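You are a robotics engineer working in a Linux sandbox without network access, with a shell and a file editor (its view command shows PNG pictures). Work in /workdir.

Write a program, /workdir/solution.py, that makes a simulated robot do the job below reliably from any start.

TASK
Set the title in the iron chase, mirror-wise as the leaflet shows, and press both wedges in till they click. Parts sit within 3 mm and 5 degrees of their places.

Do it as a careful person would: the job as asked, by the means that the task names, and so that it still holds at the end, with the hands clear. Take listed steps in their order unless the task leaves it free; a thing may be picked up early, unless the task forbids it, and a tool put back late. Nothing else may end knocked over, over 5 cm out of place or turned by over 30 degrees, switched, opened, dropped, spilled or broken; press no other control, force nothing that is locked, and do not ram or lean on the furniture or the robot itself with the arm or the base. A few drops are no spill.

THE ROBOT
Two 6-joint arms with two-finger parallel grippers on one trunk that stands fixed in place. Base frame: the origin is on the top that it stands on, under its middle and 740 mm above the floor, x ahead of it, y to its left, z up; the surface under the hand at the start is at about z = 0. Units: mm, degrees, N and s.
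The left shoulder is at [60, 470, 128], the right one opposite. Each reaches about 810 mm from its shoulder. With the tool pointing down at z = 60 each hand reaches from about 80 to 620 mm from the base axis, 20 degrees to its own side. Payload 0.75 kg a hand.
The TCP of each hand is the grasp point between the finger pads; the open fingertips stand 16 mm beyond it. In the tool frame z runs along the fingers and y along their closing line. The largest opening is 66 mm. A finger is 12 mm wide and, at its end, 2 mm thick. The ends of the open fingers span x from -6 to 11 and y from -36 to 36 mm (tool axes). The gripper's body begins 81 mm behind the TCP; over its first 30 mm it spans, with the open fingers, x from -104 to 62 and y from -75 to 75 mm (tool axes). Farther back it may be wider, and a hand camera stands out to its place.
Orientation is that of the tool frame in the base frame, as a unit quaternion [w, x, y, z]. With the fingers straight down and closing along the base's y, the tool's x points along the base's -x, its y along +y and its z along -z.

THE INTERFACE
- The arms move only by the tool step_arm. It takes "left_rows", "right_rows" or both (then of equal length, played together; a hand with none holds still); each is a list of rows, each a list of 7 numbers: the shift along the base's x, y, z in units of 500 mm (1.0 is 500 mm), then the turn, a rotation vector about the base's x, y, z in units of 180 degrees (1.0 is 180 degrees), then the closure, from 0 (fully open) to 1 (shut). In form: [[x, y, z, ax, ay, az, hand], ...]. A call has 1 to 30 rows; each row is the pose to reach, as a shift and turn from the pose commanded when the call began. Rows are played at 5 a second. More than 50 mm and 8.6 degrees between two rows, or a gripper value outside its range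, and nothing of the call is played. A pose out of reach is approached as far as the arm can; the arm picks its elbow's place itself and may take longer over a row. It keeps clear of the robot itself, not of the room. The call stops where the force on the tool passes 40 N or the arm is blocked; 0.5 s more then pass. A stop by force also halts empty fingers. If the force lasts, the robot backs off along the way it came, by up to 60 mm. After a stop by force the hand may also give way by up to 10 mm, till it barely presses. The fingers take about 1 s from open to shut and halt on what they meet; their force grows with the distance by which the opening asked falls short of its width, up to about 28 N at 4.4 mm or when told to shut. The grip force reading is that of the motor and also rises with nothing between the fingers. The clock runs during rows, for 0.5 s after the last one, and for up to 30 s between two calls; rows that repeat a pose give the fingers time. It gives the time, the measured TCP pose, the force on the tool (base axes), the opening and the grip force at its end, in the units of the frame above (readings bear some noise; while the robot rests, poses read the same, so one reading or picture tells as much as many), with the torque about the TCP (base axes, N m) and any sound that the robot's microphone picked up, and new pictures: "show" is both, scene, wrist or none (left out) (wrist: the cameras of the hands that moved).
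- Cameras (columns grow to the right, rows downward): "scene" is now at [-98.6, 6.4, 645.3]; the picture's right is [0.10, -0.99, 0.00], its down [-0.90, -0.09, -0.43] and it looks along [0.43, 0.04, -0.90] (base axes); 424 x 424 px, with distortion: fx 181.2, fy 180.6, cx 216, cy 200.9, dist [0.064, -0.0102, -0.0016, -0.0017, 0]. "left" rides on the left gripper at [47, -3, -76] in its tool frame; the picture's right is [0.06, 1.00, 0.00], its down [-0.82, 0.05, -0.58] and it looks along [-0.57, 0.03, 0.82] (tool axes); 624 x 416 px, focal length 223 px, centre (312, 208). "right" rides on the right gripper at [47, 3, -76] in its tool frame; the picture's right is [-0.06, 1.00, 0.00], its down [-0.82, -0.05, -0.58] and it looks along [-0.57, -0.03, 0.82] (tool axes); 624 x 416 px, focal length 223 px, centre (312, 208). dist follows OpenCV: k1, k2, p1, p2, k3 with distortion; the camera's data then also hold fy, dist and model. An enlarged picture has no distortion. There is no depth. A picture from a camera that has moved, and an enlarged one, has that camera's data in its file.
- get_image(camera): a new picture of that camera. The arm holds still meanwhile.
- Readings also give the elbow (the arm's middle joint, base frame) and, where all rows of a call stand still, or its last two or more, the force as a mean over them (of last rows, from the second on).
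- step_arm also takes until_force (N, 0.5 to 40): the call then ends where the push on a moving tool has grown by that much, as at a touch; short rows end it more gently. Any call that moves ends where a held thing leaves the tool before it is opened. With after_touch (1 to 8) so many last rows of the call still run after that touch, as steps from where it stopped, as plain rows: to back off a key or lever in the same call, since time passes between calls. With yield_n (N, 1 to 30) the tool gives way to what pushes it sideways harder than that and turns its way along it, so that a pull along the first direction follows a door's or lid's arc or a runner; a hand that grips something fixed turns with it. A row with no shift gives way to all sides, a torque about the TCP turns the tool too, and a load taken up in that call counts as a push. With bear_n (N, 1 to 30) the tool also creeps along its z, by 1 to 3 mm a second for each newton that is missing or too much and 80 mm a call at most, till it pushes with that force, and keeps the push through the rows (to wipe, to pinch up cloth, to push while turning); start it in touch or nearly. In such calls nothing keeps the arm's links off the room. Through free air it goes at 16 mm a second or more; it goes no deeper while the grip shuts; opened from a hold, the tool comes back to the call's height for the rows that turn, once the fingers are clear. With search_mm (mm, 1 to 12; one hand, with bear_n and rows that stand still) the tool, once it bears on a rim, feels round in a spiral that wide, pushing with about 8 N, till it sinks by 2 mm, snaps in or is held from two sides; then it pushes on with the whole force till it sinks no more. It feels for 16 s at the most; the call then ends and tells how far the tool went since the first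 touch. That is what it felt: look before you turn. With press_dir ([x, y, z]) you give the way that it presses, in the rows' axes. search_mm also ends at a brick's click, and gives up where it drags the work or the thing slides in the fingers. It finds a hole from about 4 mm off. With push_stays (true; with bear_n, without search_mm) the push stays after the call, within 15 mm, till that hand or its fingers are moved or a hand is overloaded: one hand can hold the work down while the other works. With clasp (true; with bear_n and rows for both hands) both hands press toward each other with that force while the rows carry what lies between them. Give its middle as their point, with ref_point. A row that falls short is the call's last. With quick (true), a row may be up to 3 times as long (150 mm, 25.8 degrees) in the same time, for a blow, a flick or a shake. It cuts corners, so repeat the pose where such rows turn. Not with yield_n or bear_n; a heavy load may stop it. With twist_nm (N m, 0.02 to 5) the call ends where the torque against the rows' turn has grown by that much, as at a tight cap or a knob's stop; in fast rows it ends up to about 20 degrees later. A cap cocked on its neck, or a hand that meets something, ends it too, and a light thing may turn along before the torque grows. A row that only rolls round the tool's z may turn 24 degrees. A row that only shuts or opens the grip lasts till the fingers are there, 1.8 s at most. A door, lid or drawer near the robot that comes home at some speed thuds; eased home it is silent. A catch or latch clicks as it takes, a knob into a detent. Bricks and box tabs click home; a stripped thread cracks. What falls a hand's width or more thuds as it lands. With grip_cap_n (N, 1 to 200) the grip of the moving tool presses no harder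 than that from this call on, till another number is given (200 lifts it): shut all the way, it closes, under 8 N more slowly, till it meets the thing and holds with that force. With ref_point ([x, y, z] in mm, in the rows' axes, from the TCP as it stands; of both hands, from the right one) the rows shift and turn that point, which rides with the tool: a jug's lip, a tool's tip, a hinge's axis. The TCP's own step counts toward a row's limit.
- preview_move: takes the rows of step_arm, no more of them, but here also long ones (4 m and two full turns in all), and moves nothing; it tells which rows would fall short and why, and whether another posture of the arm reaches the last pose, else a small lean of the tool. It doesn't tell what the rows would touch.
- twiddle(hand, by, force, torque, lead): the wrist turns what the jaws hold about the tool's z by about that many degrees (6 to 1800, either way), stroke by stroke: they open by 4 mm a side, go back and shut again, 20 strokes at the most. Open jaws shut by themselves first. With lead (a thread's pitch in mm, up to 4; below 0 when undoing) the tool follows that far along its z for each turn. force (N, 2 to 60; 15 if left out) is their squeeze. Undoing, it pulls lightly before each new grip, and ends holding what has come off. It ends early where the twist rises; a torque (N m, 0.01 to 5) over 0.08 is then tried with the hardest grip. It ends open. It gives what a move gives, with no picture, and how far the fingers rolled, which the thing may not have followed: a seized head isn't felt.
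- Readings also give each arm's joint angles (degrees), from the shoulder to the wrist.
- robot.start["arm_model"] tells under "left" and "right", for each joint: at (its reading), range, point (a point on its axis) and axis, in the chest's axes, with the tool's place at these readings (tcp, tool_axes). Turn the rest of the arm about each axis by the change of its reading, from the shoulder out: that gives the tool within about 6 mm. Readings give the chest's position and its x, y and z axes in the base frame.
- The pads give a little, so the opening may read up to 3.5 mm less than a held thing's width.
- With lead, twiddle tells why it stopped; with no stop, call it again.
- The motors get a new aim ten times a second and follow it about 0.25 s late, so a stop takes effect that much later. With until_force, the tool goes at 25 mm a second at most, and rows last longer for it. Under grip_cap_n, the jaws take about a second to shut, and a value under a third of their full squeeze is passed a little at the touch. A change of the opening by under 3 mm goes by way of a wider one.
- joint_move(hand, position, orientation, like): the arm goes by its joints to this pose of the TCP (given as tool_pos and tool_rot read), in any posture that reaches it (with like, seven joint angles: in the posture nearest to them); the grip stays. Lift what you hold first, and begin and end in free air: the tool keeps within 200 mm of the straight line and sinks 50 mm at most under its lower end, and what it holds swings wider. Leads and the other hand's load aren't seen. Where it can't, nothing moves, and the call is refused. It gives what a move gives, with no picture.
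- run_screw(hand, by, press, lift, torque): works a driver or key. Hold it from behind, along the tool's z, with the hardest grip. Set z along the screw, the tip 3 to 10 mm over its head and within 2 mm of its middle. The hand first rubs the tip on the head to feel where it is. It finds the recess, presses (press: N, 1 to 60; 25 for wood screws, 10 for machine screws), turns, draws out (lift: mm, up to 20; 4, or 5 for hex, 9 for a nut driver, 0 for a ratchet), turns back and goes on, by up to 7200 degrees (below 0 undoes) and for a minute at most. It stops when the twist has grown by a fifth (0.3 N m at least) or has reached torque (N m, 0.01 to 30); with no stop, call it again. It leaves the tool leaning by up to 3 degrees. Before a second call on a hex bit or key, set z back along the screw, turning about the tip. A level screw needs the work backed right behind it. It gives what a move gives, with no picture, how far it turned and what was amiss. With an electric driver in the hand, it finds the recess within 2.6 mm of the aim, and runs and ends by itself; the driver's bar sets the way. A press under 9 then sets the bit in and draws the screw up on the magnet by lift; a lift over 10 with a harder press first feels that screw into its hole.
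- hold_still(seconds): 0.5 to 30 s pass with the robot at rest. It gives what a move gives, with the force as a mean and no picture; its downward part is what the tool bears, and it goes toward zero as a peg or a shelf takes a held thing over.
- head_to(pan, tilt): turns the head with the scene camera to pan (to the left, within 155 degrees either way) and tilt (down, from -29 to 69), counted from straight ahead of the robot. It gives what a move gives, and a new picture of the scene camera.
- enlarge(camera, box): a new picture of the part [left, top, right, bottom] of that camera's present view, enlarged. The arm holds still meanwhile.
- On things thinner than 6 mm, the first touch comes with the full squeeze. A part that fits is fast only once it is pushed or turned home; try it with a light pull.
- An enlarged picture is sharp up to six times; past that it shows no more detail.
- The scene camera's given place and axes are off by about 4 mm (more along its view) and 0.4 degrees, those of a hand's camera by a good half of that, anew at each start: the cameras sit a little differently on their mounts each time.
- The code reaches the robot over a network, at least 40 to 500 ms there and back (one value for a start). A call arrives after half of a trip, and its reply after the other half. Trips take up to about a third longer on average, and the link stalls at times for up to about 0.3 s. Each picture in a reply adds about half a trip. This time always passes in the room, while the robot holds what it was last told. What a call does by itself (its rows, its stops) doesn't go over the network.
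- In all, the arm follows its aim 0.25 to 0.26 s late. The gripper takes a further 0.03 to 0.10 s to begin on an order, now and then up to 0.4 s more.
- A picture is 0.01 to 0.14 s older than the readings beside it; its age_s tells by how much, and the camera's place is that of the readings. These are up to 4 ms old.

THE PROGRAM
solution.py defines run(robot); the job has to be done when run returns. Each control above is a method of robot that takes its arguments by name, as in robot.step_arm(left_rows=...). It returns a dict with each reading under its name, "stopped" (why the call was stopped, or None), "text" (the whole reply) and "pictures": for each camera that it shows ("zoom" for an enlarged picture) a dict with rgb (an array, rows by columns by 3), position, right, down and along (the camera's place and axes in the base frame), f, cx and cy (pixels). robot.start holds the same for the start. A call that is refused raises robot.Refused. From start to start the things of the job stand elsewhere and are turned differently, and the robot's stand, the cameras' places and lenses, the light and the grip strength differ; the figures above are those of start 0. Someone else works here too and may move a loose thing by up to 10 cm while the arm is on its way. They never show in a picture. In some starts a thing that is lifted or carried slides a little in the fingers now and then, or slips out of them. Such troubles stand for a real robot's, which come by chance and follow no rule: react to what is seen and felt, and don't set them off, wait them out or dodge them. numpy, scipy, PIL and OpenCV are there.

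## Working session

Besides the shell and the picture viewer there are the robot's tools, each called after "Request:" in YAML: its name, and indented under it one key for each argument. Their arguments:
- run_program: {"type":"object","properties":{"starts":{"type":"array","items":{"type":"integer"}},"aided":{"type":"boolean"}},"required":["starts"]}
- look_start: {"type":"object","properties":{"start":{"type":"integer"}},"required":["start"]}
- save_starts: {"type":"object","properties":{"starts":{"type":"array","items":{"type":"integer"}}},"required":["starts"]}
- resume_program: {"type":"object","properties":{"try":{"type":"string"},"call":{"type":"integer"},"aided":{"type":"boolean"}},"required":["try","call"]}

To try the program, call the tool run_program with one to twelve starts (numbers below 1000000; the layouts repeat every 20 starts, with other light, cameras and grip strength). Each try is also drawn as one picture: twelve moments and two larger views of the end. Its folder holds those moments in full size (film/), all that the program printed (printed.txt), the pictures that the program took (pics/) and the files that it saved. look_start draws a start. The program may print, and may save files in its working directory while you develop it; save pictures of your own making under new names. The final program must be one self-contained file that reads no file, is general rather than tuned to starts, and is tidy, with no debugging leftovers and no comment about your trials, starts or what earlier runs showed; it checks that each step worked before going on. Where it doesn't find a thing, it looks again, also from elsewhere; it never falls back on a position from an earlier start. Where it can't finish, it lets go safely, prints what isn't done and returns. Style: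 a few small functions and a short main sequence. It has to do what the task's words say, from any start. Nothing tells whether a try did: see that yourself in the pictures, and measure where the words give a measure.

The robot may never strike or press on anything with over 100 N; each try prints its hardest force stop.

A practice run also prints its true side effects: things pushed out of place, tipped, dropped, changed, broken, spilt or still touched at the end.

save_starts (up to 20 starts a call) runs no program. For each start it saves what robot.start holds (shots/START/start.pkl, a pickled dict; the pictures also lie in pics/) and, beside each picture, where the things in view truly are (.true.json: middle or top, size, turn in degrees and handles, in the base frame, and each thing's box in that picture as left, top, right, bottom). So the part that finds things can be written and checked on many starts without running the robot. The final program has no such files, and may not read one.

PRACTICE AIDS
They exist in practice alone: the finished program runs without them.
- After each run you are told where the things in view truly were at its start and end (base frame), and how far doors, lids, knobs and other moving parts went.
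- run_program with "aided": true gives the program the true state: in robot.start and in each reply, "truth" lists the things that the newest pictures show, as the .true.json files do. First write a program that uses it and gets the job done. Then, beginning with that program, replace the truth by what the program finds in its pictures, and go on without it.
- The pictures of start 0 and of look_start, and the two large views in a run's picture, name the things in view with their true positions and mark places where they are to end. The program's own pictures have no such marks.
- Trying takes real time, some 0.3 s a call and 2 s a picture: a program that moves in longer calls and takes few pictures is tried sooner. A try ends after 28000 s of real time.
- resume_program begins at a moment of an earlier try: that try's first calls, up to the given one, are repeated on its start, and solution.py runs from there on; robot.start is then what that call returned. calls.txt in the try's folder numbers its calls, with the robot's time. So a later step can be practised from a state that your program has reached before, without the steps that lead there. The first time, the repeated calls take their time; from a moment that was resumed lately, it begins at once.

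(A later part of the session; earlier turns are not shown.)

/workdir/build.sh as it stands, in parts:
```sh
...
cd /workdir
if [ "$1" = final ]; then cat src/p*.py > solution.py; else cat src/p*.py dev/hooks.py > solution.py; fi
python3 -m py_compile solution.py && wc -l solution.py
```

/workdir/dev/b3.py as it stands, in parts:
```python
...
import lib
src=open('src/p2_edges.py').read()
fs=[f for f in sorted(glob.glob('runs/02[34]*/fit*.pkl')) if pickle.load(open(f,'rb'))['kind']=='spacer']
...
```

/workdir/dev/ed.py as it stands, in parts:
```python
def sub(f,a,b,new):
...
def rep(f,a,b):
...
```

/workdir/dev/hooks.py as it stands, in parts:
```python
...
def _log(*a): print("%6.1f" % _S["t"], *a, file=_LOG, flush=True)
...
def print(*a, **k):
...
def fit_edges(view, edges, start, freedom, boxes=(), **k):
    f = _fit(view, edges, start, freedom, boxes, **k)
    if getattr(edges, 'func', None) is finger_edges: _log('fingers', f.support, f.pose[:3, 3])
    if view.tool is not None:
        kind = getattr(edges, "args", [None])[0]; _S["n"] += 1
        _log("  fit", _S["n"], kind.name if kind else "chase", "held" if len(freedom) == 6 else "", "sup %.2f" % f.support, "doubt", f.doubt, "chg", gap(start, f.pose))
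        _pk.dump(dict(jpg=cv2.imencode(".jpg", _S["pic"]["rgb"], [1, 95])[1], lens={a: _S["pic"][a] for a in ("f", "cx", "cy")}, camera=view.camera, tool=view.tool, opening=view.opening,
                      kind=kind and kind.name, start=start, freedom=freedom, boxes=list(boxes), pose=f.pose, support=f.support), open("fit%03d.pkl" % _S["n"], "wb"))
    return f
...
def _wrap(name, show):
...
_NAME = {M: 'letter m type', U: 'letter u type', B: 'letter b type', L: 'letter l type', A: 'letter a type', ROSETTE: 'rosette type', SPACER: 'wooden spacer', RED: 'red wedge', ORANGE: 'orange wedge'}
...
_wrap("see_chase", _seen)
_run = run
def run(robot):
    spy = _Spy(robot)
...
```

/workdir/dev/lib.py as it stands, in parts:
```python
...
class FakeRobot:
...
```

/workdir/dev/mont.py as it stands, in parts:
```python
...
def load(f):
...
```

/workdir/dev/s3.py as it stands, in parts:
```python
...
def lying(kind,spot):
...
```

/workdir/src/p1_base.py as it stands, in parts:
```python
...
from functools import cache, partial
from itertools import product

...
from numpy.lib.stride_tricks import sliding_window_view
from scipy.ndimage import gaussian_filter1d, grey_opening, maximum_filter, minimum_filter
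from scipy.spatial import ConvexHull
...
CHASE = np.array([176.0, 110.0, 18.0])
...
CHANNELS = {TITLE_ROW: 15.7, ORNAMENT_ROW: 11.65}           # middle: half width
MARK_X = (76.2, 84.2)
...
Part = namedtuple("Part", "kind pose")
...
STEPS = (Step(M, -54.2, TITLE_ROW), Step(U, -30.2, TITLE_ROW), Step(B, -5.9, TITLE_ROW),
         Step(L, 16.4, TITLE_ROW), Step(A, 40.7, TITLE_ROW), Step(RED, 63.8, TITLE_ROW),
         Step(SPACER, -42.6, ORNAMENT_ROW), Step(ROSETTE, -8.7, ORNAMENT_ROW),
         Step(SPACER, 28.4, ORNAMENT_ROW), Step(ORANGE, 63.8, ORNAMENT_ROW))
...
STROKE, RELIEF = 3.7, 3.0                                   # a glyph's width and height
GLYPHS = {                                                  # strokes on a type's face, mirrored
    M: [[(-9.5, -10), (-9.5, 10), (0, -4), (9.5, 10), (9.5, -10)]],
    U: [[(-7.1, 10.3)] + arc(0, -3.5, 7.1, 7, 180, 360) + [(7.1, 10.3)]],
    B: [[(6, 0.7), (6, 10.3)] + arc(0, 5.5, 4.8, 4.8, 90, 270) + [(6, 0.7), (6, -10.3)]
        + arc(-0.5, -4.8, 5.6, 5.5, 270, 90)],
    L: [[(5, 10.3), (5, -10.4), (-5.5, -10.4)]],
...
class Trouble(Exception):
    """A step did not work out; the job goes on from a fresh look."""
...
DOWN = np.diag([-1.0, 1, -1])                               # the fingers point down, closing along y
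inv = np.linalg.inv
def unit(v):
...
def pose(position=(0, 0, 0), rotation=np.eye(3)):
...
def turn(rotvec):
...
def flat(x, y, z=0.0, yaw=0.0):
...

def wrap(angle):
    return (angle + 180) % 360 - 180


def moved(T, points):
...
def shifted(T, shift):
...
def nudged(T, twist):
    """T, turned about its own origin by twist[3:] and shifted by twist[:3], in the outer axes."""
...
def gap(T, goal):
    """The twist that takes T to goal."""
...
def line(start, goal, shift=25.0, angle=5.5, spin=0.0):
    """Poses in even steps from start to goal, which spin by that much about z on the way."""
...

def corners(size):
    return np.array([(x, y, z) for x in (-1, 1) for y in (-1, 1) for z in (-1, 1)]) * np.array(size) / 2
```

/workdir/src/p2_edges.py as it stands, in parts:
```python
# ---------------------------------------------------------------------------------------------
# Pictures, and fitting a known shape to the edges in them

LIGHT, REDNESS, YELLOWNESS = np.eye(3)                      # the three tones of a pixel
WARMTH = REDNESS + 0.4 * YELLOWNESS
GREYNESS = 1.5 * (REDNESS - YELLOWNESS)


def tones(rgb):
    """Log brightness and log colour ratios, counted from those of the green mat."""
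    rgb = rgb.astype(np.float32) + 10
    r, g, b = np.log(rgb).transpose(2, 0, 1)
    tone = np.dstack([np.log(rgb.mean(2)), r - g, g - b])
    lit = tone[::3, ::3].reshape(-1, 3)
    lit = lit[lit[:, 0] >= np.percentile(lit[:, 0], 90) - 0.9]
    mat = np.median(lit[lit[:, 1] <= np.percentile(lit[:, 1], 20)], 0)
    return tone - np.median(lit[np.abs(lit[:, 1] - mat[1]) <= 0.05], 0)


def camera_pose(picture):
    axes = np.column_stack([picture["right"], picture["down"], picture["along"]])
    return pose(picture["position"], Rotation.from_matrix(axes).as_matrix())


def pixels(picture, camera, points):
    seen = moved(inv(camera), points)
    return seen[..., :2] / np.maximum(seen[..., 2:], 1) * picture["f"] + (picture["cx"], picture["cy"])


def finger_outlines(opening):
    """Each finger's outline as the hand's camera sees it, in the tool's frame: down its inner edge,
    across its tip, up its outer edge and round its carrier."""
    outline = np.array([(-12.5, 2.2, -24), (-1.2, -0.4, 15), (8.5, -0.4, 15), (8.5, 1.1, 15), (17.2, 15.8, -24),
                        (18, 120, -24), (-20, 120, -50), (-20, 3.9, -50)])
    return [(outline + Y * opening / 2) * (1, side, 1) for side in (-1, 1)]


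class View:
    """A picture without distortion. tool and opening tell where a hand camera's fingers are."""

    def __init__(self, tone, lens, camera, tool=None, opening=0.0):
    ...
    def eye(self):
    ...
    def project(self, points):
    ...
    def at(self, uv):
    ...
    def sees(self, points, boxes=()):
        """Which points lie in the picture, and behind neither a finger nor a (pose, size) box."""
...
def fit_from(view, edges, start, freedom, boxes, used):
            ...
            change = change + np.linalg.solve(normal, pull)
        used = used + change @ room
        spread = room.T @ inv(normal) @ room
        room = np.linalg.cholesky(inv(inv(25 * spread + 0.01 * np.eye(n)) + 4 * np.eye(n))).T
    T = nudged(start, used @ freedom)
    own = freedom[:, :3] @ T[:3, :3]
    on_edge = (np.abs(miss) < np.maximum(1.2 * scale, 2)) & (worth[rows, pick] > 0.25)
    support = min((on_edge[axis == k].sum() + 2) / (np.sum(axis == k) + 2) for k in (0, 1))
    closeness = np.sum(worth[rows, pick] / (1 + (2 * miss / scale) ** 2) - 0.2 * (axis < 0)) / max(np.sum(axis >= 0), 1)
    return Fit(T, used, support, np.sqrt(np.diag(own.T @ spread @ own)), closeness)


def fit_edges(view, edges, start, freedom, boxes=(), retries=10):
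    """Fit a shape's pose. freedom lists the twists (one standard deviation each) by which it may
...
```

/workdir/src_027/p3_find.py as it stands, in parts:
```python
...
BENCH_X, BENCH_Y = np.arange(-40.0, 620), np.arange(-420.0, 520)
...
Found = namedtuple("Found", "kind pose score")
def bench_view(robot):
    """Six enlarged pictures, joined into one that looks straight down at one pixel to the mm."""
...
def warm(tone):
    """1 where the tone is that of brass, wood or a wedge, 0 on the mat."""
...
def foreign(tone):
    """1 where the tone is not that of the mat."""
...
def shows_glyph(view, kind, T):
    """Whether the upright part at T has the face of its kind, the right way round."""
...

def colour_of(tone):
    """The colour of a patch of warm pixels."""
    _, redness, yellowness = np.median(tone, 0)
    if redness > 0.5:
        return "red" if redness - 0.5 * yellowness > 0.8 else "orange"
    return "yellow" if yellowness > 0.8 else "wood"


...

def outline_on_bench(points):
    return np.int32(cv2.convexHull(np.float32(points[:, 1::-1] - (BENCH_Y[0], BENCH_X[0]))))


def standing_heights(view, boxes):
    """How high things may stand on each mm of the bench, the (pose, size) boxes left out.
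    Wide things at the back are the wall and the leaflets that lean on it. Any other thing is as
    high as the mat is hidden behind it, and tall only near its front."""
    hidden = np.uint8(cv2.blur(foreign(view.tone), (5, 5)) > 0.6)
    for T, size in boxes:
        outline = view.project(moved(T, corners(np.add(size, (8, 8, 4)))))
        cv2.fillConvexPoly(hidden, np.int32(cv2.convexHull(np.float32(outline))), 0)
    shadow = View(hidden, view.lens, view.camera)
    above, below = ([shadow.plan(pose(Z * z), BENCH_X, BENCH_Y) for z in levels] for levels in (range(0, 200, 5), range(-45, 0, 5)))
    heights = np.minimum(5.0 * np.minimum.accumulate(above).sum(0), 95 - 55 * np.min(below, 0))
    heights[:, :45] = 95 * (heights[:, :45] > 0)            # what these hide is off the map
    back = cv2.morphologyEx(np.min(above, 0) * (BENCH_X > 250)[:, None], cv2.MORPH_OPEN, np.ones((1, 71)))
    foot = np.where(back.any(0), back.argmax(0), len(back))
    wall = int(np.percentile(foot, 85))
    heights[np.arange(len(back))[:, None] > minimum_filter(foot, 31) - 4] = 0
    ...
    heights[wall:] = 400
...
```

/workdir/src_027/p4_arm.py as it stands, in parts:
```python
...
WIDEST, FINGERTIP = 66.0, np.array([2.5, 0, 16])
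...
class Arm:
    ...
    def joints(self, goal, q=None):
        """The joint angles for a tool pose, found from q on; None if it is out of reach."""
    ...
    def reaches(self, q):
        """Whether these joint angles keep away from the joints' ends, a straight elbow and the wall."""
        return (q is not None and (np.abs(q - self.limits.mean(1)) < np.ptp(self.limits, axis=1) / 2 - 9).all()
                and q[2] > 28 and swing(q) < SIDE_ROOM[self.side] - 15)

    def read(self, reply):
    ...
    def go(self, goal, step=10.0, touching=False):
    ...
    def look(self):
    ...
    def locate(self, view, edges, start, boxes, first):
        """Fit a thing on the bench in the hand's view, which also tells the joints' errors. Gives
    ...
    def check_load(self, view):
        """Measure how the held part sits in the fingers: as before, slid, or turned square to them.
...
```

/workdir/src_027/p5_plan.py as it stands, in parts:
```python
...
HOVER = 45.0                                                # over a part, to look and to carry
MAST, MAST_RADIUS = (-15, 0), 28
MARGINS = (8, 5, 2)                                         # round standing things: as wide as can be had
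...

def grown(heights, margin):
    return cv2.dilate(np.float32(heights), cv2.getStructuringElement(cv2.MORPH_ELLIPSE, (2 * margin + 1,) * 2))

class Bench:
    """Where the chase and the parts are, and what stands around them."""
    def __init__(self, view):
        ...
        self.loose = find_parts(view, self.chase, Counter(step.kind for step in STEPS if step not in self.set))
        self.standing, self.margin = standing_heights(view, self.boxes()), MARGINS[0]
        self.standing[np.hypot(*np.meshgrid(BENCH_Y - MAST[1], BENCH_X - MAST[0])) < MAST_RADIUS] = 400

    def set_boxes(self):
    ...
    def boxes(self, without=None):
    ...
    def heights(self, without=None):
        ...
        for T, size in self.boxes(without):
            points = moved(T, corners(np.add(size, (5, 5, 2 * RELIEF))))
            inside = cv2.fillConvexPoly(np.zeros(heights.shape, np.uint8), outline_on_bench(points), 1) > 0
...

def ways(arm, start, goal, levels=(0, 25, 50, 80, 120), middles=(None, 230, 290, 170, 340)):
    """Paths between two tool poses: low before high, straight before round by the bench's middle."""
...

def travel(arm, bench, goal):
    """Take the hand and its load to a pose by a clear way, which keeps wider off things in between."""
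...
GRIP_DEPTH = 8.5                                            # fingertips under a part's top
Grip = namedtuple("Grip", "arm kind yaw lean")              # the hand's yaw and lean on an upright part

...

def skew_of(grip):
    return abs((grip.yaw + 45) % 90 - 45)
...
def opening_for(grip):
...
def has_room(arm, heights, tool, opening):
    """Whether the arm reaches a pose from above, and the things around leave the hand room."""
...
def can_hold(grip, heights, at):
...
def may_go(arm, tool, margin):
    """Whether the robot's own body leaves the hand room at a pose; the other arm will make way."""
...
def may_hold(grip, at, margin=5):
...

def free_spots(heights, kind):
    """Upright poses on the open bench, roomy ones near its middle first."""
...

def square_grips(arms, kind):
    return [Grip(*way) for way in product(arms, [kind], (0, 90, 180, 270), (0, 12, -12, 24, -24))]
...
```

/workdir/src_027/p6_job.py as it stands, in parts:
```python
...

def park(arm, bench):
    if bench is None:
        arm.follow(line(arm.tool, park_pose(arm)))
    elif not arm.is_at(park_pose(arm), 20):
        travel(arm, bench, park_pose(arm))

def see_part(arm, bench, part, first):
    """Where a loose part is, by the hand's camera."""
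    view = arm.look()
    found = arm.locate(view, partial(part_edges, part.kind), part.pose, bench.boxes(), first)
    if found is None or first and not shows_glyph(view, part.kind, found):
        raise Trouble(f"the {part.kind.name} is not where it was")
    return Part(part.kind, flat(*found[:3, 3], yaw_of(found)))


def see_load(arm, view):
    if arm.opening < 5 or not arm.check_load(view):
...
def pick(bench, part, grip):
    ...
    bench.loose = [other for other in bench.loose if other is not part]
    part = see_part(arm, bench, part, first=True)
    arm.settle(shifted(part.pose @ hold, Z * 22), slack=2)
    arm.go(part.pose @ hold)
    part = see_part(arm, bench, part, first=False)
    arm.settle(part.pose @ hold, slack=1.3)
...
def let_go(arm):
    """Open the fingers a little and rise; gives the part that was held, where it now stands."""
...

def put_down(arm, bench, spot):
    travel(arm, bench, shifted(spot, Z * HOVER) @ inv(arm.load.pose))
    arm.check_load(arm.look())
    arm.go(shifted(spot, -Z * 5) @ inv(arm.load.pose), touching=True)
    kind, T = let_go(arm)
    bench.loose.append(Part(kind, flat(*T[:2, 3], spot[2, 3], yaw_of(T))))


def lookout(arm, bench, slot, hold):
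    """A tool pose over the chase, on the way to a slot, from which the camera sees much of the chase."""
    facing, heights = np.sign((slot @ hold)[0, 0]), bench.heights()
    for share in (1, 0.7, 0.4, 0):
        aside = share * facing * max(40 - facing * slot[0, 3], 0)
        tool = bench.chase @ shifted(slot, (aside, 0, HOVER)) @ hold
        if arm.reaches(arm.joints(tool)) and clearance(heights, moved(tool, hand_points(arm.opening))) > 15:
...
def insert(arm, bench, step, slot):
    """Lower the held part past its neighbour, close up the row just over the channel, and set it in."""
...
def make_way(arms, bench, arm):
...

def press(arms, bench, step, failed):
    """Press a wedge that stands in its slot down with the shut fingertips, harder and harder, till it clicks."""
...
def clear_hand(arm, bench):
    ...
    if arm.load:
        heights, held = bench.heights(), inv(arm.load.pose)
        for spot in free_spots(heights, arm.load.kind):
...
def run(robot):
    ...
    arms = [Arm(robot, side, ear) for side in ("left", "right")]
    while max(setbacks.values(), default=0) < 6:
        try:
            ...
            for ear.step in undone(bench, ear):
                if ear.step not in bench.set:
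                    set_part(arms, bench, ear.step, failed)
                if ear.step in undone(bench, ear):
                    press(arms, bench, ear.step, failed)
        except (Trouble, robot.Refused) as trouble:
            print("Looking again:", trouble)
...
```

```bash
cd /workdir; python3 - <<'EOF'
exec(open('dev/ed.py').read())
rep('src/p3_find.py','''def outline_on_bench(points):''','''def cover(view, boxes, margin):
    """The pixels that (pose, size) boxes take up, with a margin in mm."""
    covered = np.zeros(view.tone.shape[:2], np.uint8)
    for T, size in boxes:
        outline = view.project(moved(T, corners(np.add(size, (2 * margin, 2 * margin, margin)))))
        cv2.fillConvexPoly(covered, np.int32(cv2.convexHull(np.float32(outline))), 1)
    return covered > 0


def find_strays(view, chase, boxes):
    """Where something with a part's colour lies that no box explains, likeliest place first."""
    marks = [(chase @ pose((np.mean(MARK_X), row, CHASE[2])), (8, 16, 0)) for row in CHANNELS]
    vivid = warm(view.tone) * (view.tone > (0, 0.5, 0.45)).any(-1) * ~cover(view, boxes[1:] + marks, 2)
    blob = cv2.GaussianBlur(vivid, (0, 0), 7) - cv2.GaussianBlur(foreign(view.tone) * ~cover(view, boxes, 3), (0, 0), 24)
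    spots = []
    for i, j in sorted(np.argwhere((blob > 0.25) & (blob == maximum_filter(blob, 61))), key=lambda at: -blob[tuple(at)]):
        near = np.s_[max(i - 35, 0):i + 36, max(j - 35, 0):j + 36]
        spot = np.r_[center_of_mass(blob[near] > 0.6 * blob[i, j]), 0] + (BENCH_X[near[0]][0], BENCH_Y[near[1]][0], 0)
        spots.append(spot + (view.eye - spot) * (25 if cover(view, boxes[:1], 0)[i, j] else 11) / view.eye[2])
    return spots


def outline_on_bench(points):''')
sub('src/p3_find.py','    hidden = np.uint8(cv2.blur(foreign','    shadow = View','''    hidden = np.uint8((cv2.blur(foreign(view.tone), (5, 5)) > 0.6) & ~cover(view, boxes, 4))
''')
rep('src/p1_base.py','import gaussian_filter1d,','import center_of_mass, gaussian_filter1d,')
EOF
cat > dev/s6.py <<'EOF'
from lib import *
from multiprocessing import Pool
def one(f):
    d=pickle.load(open(f,'rb'));v=bench_view(FakeRobot(f[:-10]+'survey%d.pkl'%d['survey']));b=Bench(v)
    S=find_strays(v,b.chase,b.boxes());c=np.array(d['true']['centre'],float);ds=[np.linalg.norm((s-c)[:2]) for s in S]
    lo=[p.kind.name for p in b.loose if np.linalg.norm(p.pose[:2,3]-c[:2])<15]
    k=int(np.argmin(ds)) if ds else -1
    return '%s:%s %s z%d t%d: n%d rank %d off %s loose %s | others %s'%(f[14:16],f[-5],d['kind'][-8:],c[2],d['true'].get('tilt',0),len(S),k,(S[k]-c).round() if ds else '',lo,[s[:2].astype(int).tolist() for s in S[:k]])
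if __name__=='__main__':
    cv2.setNumThreads(1)
    for r in Pool(2).map(one,sorted(glob.glob('runs/026_start*/stray*.pkl')),1): print(r)
EOF
export OMP_NUM_THREADS=1 OPENBLAS_NUM_THREADS=1; time python3 dev/s6.py
```

```text
40:0 letter A z26 t43: n4 rank 0 off [-5. -1. -1.] loose [] | others []
40:1 ed wedge z23 t91: n5 rank 1 off [-16.  -4.   2.] loose [] | others [[306, 24]]
40:2 letter L z12 t180: n6 rank 2 off [-3.  1. -1.] loose [] | others [[306, 24], [340, 31]]
40:3 spacer z10 t0: n6 rank 0 off [ 108. -136.   15.] loose ['spacer'] | others []
40:4 rosette z11 t90: n7 rank 3 off [-3.  0.  0.] loose [] | others [[306, 24], [340, 31], [191, -114]]
41:0 ge wedge z19 t90: n3 rank 0 off [-7.  2.  6.] loose [] | others []
41:1 spacer z39 t28: n4 rank 0 off [ -3.  -1. -14.] loose [] | others []
41:2 letter L z15 t90: n5 rank 2 off [-7.  2. -4.] loose [] | others [[160, -36], [223, -18]]
41:3 letter B z15 t90: n6 rank 2 off [-5.  2. -4.] loose [] | others [[160, -36], [222, -18]]
41:4 letter A z14 t90: n7 rank 3 off [-3.  2. -3.] loose [] | others [[160, -36], [222, -18], [138, -176]]
41:5 rosette z11 t90: n8 rank 3 off [-6.  3.  0.] loose [] | others [[160, -36], [222, -18], [138, -176]]
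42:0 ed wedge z15 t90: n4 rank 0 off [ 4. -3. -4.] loose [] | others []
42:1 letter L z12 t0: n3 rank 1 off [ -41. -447.   -1.] loose ['letter L'] | others [[239, -392]]
42:2 spacer z11 t90: n3 rank 1 off [ 173. -232.    0.] loose ['spacer'] | others [[239, -392]]
42:3 letter U z13 t90: n4 rank 0 off [ 6. -2. -2.] loose [] | others []
42:4 rosette z11 t90: n5 rank 0 off [ 5. -3.  0.] loose [] | others []
42:5 ge wedge z11 t180: n5 rank 0 off [ -39. -135.    0.] loose ['orange wedge'] | others []
43:0 ge wedge z29 t90: n3 rank 0 off [-2.  6. -4.] loose [] | others []
43:1 spacer z28 t0: n4 rank 1 off [ 35.   7. -17.] loose [] | others [[305, 100]]
43:2 ed wedge z8 t90: n4 rank 0 off [132.  36.  17.] loose ['red wedge'] | others []
43:3 letter A z14 t90: n5 rank 0 off [ 0.  3. -3.] loose [] | others []
43:4 rosette z11 t90: n6 rank 2 off [-4.  1.  0.] loose [] | others [[237, -12], [305, 100]]
43:5 letter L z12 t180: n8 rank 3 off [-1.  1. -1.] loose [] | others [[237, -12], [305, 100], [126, -153]]
45:0 letter B z15 t90: n3 rank 2 off [-5.  7. -4.] loose [] | others [[246, -391], [316, -324]]
45:1 ed wedge z25 t42: n4 rank 0 off [-1.  6.  0.] loose [] | others []
45:2 letter L z22 t59: n4 rank 0 off [ 3. 59.  3.] loose [] | others []
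45:3 rosette z11 t90: n5 rank 1 off [1. 7. 0.] loose [] | others [[282, 12]]
45:4 spacer z11 t90: n5 rank 1 off [  77. -102.    0.] loose ['spacer'] | others [[282, 12]]
45:5 ge wedge z11 t90: n5 rank 0 off [109. -17.  14.] loose ['orange wedge'] | others []
47:0 letter B z12 t180: n5 rank 0 off [ 2.  8. -1.] loose [] | others []
47:1 letter U z15 t90: n6 rank 4 off [ 0. -0. -4.] loose [] | others [[314, 242], [248, -297], [313, 253], [321, -230]]
47:2 letter L z24 t91: n7 rank 0 off [2. 0. 1.] loose [] | others []
52:0 letter B z12 t90: n3 rank 0 off [-1.  6. -1.] loose [] | others []
52:1 spacer z28 t0: n4 rank 0 off [-1.  8. -3.] loose [] | others []
52:2 rosette z11 t90: n5 rank 1 off [-2.  5.  0.] loose [] | others [[293, 62]]
52:3 letter A z12 t0: n5 rank 0 off [153. 109.  13.] loose ['letter A'] | others []
52:4 ed wedge z8 t90: n5 rank 1 off [113.  23.   3.] loose ['red wedge'] | others [[293, 62]]
52:5 ge wedge z11 t90: n5 rank 0 off [ 65. 114.  14.] loose ['orange wedge'] | others []
54:0 spacer z25 t40: n3 rank 0 off [-4. -1.  0.] loose [] | others []
54:2 ge wedge z8 t90: n6 rank 1 off [-8. -1.  3.] loose [] | others [[250, -8]]
54:3 letter A z14 t90: n6 rank 2 off [-7.  2. -3.] loose [] | others [[250, -8], [262, 112]]
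54:4 ed wedge z8 t90: n7 rank 2 off [-8. -0.  3.] loose [] | others [[250, -8], [262, 112]]
real	4m17.990s
user	7m58.972s
sys	0m6.727s
```

```bash
cd /workdir; python3 - <<'EOF'
exec(open('dev/ed.py').read())
rep('src/p1_base.py','''def wrap(angle):''','''def tilt_of(T):
    return np.degrees(np.arccos(np.clip(T[2, 2], -1, 1)))


def wrap(angle):''')
rep('src/p1_base.py','''def corners(size):''','''def lying(kind, x, y, yaw, tip):
    """The pose of a part that lies on the bench, tipped from upright by a rotation vector."""
    return pose((x, y, np.abs(turn(tip)[2]) @ kind.size / 2), turn(Z * yaw) @ turn(tip))


def corners(size):''')
rep('src/p2_edges.py','''    closeness = np.sum(worth[rows, pick] / (1 + (2 * miss / scale) ** 2) - 0.2 * (axis < 0)) / max(np.sum(axis >= 0), 1)
''','''    closeness = np.sum((worth[rows, pick] / (1 + (2 * miss / scale) ** 2))[axis >= 0]) / (np.sum(axis >= 0) + 20)
''')
open('src/p3_find.py','a').write('''# ---------------------------------------------------------------------------------------------
# How a fallen part lies, from several views of the hand's camera

def face_fit(view, kind, T):
    """How well the faces that show suit a part at T: a type's top is patterned, all else is plain."""
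    half, eye, score = np.array(kind.size) / 2, moved(inv(T), view.eye), 0
    grid = np.array(list(product(np.linspace(-0.75, 0.75, 11), repeat=2)))
    plane = np.insert(grid, 2, 1, 1)
    for k, sign in product(range(3), (-1, 1)):
        light = view.at(view.project(moved(T, np.insert(grid, k, sign, 1) * half))[None])[0, :, 0]
        rough = min(np.std(light - plane @ np.linalg.lstsq(plane, light)[0]), 0.25)
        facing = np.clip(2 * sign * unit(eye - sign * half)[k], 0, 1)
        score += facing * (3 * (rough - 0.15) if kind in GLYPHS and (k, sign) == (2, 1) else 0.04 - rough)
    return score


def guesses(kind, spot, on_chase):
    """(head start, pose, freedom) for the ways that a part may lie: on a face, or anyhow on the chase."""
    for axis, tip, yaw in product((X, Y), (0, 45, 90, 135, 180), range(0, 360, 30)):
        T = lying(kind, *spot[:2], yaw, tip * axis)
        if tip % 180 == 0 and (axis is Y or yaw >= 180) or tip == 180 and kind not in GLYPHS:
            continue
        if tip % 90 == 0:
            yield 0.05 + 0.03 * (tip == 0), T, np.diag([5, 5, 1, 0.7, 0.7, 10])
        if on_chase:
            yield 0, shifted(T, Z * (25 - T[2, 3])), np.diag([5, 5, 4, 10, 10, 10])


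def fit_fallen(views, kind, trials, boxes):
    """The best of some guesses at a part's pose, each fitted to one view after the other, and its score."""
    for view in views:
        fitted = []
        for score, T, freedom in trials:
            fit = fit_edges(view, partial(part_edges, kind), T, freedom, boxes, retries=0)
            fitted.append((score + (fit.closeness + face_fit(view, kind, fit.pose)) / len(views), fit.pose, freedom))
        trials = sorted(fitted, key=lambda trial: -trial[0])[:36]
    return Found(kind, trials[0][1], trials[0][0])


''')
rep('src/p5_plan.py','''        self.standing, self.margin =''','''        self.strays = find_strays(view, self.chase, self.boxes())
        self.standing, self.margin =''')
rep('src/p5_plan.py','''        self.standing[np.hypot(*np.meshgrid(BENCH_Y - MAST[1], BENCH_X - MAST[0])) < MAST_RADIUS] = 400
''','''        self.standing[disc(MAST, MAST_RADIUS)] = 400
''')
rep('src/p5_plan.py','''def grown(heights''','''def disc(middle, radius):
    return np.hypot(*np.meshgrid(BENCH_Y - middle[1], BENCH_X - middle[0])) < radius


def grown(heights''')
rep('src/p5_plan.py','np.add(size, (5, 5, 2 * RELIEF))','np.add(size, (5, 5, 0 if size is CHASE else 2 * RELIEF))')
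sub('src/p5_plan.py','def ways(','def travel','''def lean_of(tool):
    return 180 - tilt_of(tool)


def straightened(tool):
    """A tool pose with the fingers turned straight down, if they lean far."""
    return tool if lean_of(tool) < 38 else nudged(tool, np.r_[0, 0, 0, unit(np.cross(Z, tool[:3, 2])) * lean_of(tool)])


def ways(arm, start, goal, levels=(0, 25, 50, 80, 120), middles=(None, 230, 290, 170, 340)):
    """Paths between two tool poses: low before high, straight before round by the bench's middle."""
    begin, end = arm.joints(straightened(start), arm.q), arm.joints(straightened(goal))
    if begin is None or end is None:
        return
    spin = (end - begin)[[0, 5]] @ arm.axes[[0, 5], 2]
    for level, *xs in sorted(product(levels, middles, middles), key=lambda way: way[0] + 60 * (way[1] != way[2])):
        z = min(start[2, 3], goal[2, 3]) + level
        first, last = (shifted(T, Z * max(z - T[2, 3], 0)) for T in (start, goal))
        out, back = (straightened(T if x is None else shifted(T, X * (x - T[0, 3]))) for T, x in zip((first, last), xs))
        legs = ((start, first, 0), (first, out, 0), (out, back, spin), (back, last, 0), (last, goal, 0))
        yield [T for a, b, turning in legs if turning or not np.allclose(a, b) for T in line(a, b, spin=turning) + [b]]


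''')
sub('src/p5_plan.py','Grip = namedtuple','def skew_of','''# The hand's yaw and lean in the part's frame; for a fallen part, how far the fingertips stay back from its middle.
Grip = namedtuple("Grip", "arm kind yaw lean back", defaults=[None])


def hold_of(grip):
    """The tool's pose in the part's frame."""
    rotation = turn(Z * grip.yaw) @ turn(Y * grip.lean) @ DOWN
    if grip.back is not None:
        return pose(rotation=rotation) @ pose(-FINGERTIP - Z * grip.back)
    height = grip.kind.size[2] / 2 - GRIP_DEPTH + 0.1 * abs(grip.lean)
    return pose(Z * height, rotation) @ pose(-FINGERTIP - X * 0.1 * grip.lean)


''')
sub('src/p5_plan.py','def free_spots','def square_grips','''def free_spots(heights, kind, tip=0 * X):
    """Poses on the open bench, roomy ones near its middle first."""
    room = cv2.distanceTransform(np.uint8(heights == 0), cv2.DIST_L2, 5)
    spots = {(x, y): room[int(x - BENCH_X[0]), int(y - BENCH_Y[0])] for x in range(120, 380, 20) for y in range(-200, 201, 20)}
    for x, y in sorted(spots, key=lambda spot: np.hypot(spot[0] - 200, spot[1]) / 8 - min(spots[spot], 50)):
        if spots[x, y] > max(kind.size) / 2 + 14:
            yield from (lying(kind, x, y, yaw, tip) for yaw in range(0, 360, 45))


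def tip_for(hold):
    """The way nearest to upright that a part held like this can be laid on the bench."""
    return next(tip for tip in (0 * X, 90 * X, -90 * X, 90 * Y, -90 * Y, 180 * X) if lean_of(turn(tip) @ hold[:3, :3]) < 56)


def resting_place(arm, heights, kind, hold, opening):
    """A pose on the open bench where an arm can lay down a part that it holds like this, or None."""
    spots = (spot for spot in free_spots(heights, kind, tip_for(hold)) if has_room(arm, heights, spot @ hold, opening))
    return next((spot for spot in islice(spots, 60) if may_go(arm, spot @ hold, 20)), None)


''')
open('src/p5_plan.py','a').write('''def plan_rescue(arms, bench, part, failed):
    """A grip on a fallen part, and a spot where that grip lays it down as nearly upright as can be."""
    def cost(grip):
        hold, tip = hold_of(grip), tip_for(hold_of(grip))
        leans = lean_of(part.pose @ hold) + lean_of(turn(tip) @ hold[:3, :3])
        return np.linalg.norm(tip) + 0.3 * leans + 3 * grip.back + 30 * failed[grip]

    grips = [Grip(*way) for way in product(arms, [part.kind], (0, 90, 180, 270), range(-180, 180, 15), (0, 3, 6))]
    grips = sorted((grip for grip in grips if lean_of(part.pose @ hold_of(grip)) < 50), key=cost)
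    for bench.margin in MARGINS:
        heights = bench.heights(without=part)
        for grip in grips:
            if can_hold(grip, heights, part.pose) and may_hold(grip, part.pose):
                spot = resting_place(grip.arm, heights, part.kind, hold_of(grip), opening_for(grip))
                if spot is not None:
                    return grip, spot
    raise Trouble(f"no way to take up the fallen {part.kind.name}")


''')
rep('src/p1_base.py','import product','import islice, product')
rep('src/p4_arm.py','and q[2] > 28 and swing','and q[2] > 28 and q[4] > 20 and swing')
rep('src/p4_arm.py','a straight elbow and the wall','a straight elbow or wrist, and the wall')
sub('src/p6_job.py','def see_part','def see_load','''def see_part(arm, bench, view, part, first):
    """Where a loose part is, by the hand's camera."""
    found = arm.locate(view, partial(part_edges, part.kind), part.pose, bench.boxes(), first)
    if found is None:
        raise Trouble(f"the {part.kind.name} is not where it was")
    return Part(part.kind, nudged(part.pose, gap(part.pose, found) * (1, 1, 1, 0, 0, 1)))


''')
rep('src/p6_job.py','''    part = see_part(arm, bench, part, first=True)
''','''    view = arm.look()
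    part = see_part(arm, bench, view, part, first=True)
    if grip.back is None and not shows_glyph(view, *part):
        raise Trouble(f"the {part.kind.name} is not where it was")
''')
rep('src/p6_job.py','see_part(arm, bench, part, first=False)','see_part(arm, bench, arm.look(), part, first=False)')
sub('src/p6_job.py','def put_down','def lookout','''def put_down(arm, bench, spot):
    """Lay the held part on the bench, if the mat is seen to be bare there."""
    travel(arm, bench, shifted(spot, Z * HOVER) @ inv(arm.load.pose))
    view = arm.look()
    arm.check_load(view)
    if not is_bare(view, spot, (view.tool @ arm.load.pose, np.add(arm.load.kind.size, 2))):
        bench.standing[disc(spot[:2, 3], 45)] += 30
        raise Trouble("something has come to lie in the way")
    arm.go(shifted(spot, -Z * 5) @ inv(arm.load.pose), touching=True)
    kind, T = let_go(arm)
    bench.loose.append(Part(kind, nudged(spot, gap(spot, T) * (1, 1, 0, 0, 0, 1))))


''')
rep('src/p3_find.py','def colour_of(tone):','''def is_bare(view, spot, load):
    """Whether the mat shows round a spot, as far as the fingers and their load let it be seen."""
    points = np.array([(x, y, 0) for x, y in product(range(-24, 25, 2), repeat=2) if np.hypot(x, y) < 25]) + spot[:3, 3]
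    return np.sum(warm(view.at(view.project(points)[None])[0]) * view.sees(points, [load])) < 15


def colour_of(tone):''')
rep('src/p6_job.py','''def press(arms''','''def examine(arms, bench, kind, spot):
    """How a part near a spot lies, from slanting views all round; None if there is no such part."""
    heights = bench.heights()
    tools = [flat(*spot, yaw) @ pose((-65, 0, 50), DOWN) for yaw in range(0, 360, 72)]
    takes = {arm: [T for T in tools if has_room(arm, heights, T, WIDEST) and may_go(arm, T, 5)] for arm in arms}
    arm, views = max(arms, key=lambda arm: len(takes[arm])), []
    make_way(arms, bench, arm)
    arm.grip(WIDEST)
    for tool in sorted(takes[arm], key=lambda T: arm.joints(T)[5]):
        travel(arm, bench, tool)
        views.append(arm.look())
    on_chase = (np.abs(moved(inv(bench.chase), spot)) < CHASE / 2 + 15)[:2].all()
    boxes = [(shifted(bench.chase, Z * 4), CHASE)] + bench.set_boxes()
    found = fit_fallen(views, kind, list(guesses(kind, spot, on_chase)), boxes)
    return Part(kind, found.pose) if found.score > 0.4 else None


def rescue(arms, bench, kind, failed, doubted):
    """Search for a missing part, and look closely at doubted ones whose top can't be told from afar.
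    One that has fallen is laid on the open bench, nearer to upright. Gives whether that was done."""
    seen = [part for part in bench.loose if part.kind == kind]
    missing = len(seen) < sum(step.kind == kind and step not in bench.set for step in STEPS)
    places = [(None, spot) for spot in bench.strays[:5] if missing]
    places += [(known, known.pose[:3, 3]) for known in seen if doubted and kind not in GLYPHS]
    for known, spot in places:
        part = examine(arms, bench, kind, spot)
        if part and (known is None or tilt_of(part.pose) > 20):
            bench.loose = [other for other in bench.loose if other is not known] + [part]
            bench.standing[disc(spot, max(kind.size) / 2 + 16)] = 0
            grip, place = plan_rescue(arms, bench, part, failed)
            make_way(arms, bench, grip.arm)
            failed[grip] += 1
            pick(bench, part, grip)
            put_down(grip.arm, bench, place)
            failed[grip] -= 1
            return True
    return False


def press(arms''')
sub('src/p6_job.py','''        heights, held = bench.heights(), inv''','    park(arm, bench)\n\n\ndef undone','''        spot = resting_place(arm, bench.heights(), arm.load.kind, inv(arm.load.pose), arm.opening + 9)
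        if spot is None:
            raise Trouble(f"no place to put down the {arm.load.kind.name}")
        put_down(arm, bench, spot)
''')
rep('src/p6_job.py','''                if ear.step not in bench.set:
                    set_part''','''                if ear.step not in bench.set:
                    doubted = any(step.kind == ear.step.kind for step in setbacks)
                    if rescue(arms, bench, ear.step.kind, failed, doubted):
                        break
                    set_part''')
rep('src/p6_job.py','default=0) < 6','default=0) < 8')
rep('dev/hooks.py','    if view.tool is not None:','    if view.tool is not None and not _S.get("quiet"):')
rep('dev/hooks.py','_run = run\n','''_look = Arm.look
def _look2(self):
    v = _look(self); v.pic = _S["pic"]; return v
Arm.look = _look2
_ff = fit_fallen
def fit_fallen(views, kind, trials, boxes):
    _S["quiet"] = 1; t = _tm.process_time(); r = _ff(views, kind, trials, boxes); _S["quiet"] = 0; _S["fallen"] = _S.get("fallen", 0) + 1
    c = sorted((t for t in _S["truth"] or [] if t["name"] == _NAME[kind]), key=lambda t: np.linalg.norm(t["centre"] - r.pose[:3, 3]))[:1]
    _log("FALLEN", _S["fallen"], kind.name, "views", len(views), "score %.2f" % r.score, r.pose[:3, 3], "top", r.pose[:3, 2], "true", [(t["centre"], t.get("tilt")) for t in c], "cpu %.0f" % (_tm.process_time() - t))
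    _pk.dump(dict(views=[dict(jpg=cv2.imencode(".jpg", v.pic["rgb"], [1, 97])[1], lens={a: v.pic[a] for a in ("f", "cx", "cy")}, camera=v.camera, tool=v.tool, opening=v.opening) for v in views],
                  kind=kind.name, spot=trials[0][1][:3, 3], on_chase=len(trials) > 40, boxes=boxes, pose=r.pose, score=r.score, true=c and c[0]), open("fallen%d.pkl" % _S["fallen"], "wb"))
    return r
_wrap("plan_rescue", lambda r, *a: (r[0].arm.side, r[0].yaw, r[0].lean, r[0].back, "world lean %.0f" % lean_of(a[2].pose @ hold_of(r[0])), "margin", a[1].margin, r[1][:2, 3], "tilt %.0f" % tilt_of(r[1])))
_run = run
''')
EOF
tail -32 src/p6_job.py; python3 - <<'EOF'
import pickle,glob,numpy as np
q=np.array([m['q'] for f in glob.glob('/workdir/runs/02[3-57]_start*/moves.pkl') for m in pickle.load(open(f,'rb'))])
print(len(q),np.percentile(q,[0,.2,1,99,100],axis=0).round())
EOF
```

```text
def undone(bench, ear):
    return [step for step in STEPS if not bench or step not in bench.set or step.kind in WEDGES and step not in ear.clicked]


def run(robot):
    ear, bench, failed, setbacks = Ear(), None, Counter(), Counter()
    arms = [Arm(robot, side, ear) for side in ("left", "right")]
    while max(setbacks.values(), default=0) < 8:
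        try:
            for arm in arms:
                clear_hand(arm, bench)
            bench = Bench(bench_view(robot))
            if not undone(bench, ear):
                print("The title is set, and both wedges have clicked.")
                return
            for ear.step in undone(bench, ear):
                if ear.step not in bench.set:
                    doubted = any(step.kind == ear.step.kind for step in setbacks)
                    if rescue(arms, bench, ear.step.kind, failed, doubted):
                        break
                    set_part(arms, bench, ear.step, failed)
                if ear.step in undone(bench, ear):
                    press(arms, bench, ear.step, failed)
        except (Trouble, robot.Refused) as trouble:
            print("Looking again:", trouble)
        setbacks[ear.step] += 1
    for arm in arms:
        with suppress(Trouble, robot.Refused):
            clear_hand(arm, bench)
    print("Not done:", ", ".join(step.kind.name for step in undone(bench, ear)))


7954 [[   6.  -31.   15.  -39.   13. -166.]
 [   7.  -29.   31.  -21.   34. -150.]
 [   8.  -29.   38.  -14.   45. -130.]
 [  87.   53.  137.   19.   95.  159.]
 [  97.   64.  153.   54.  114.  168.]]
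```

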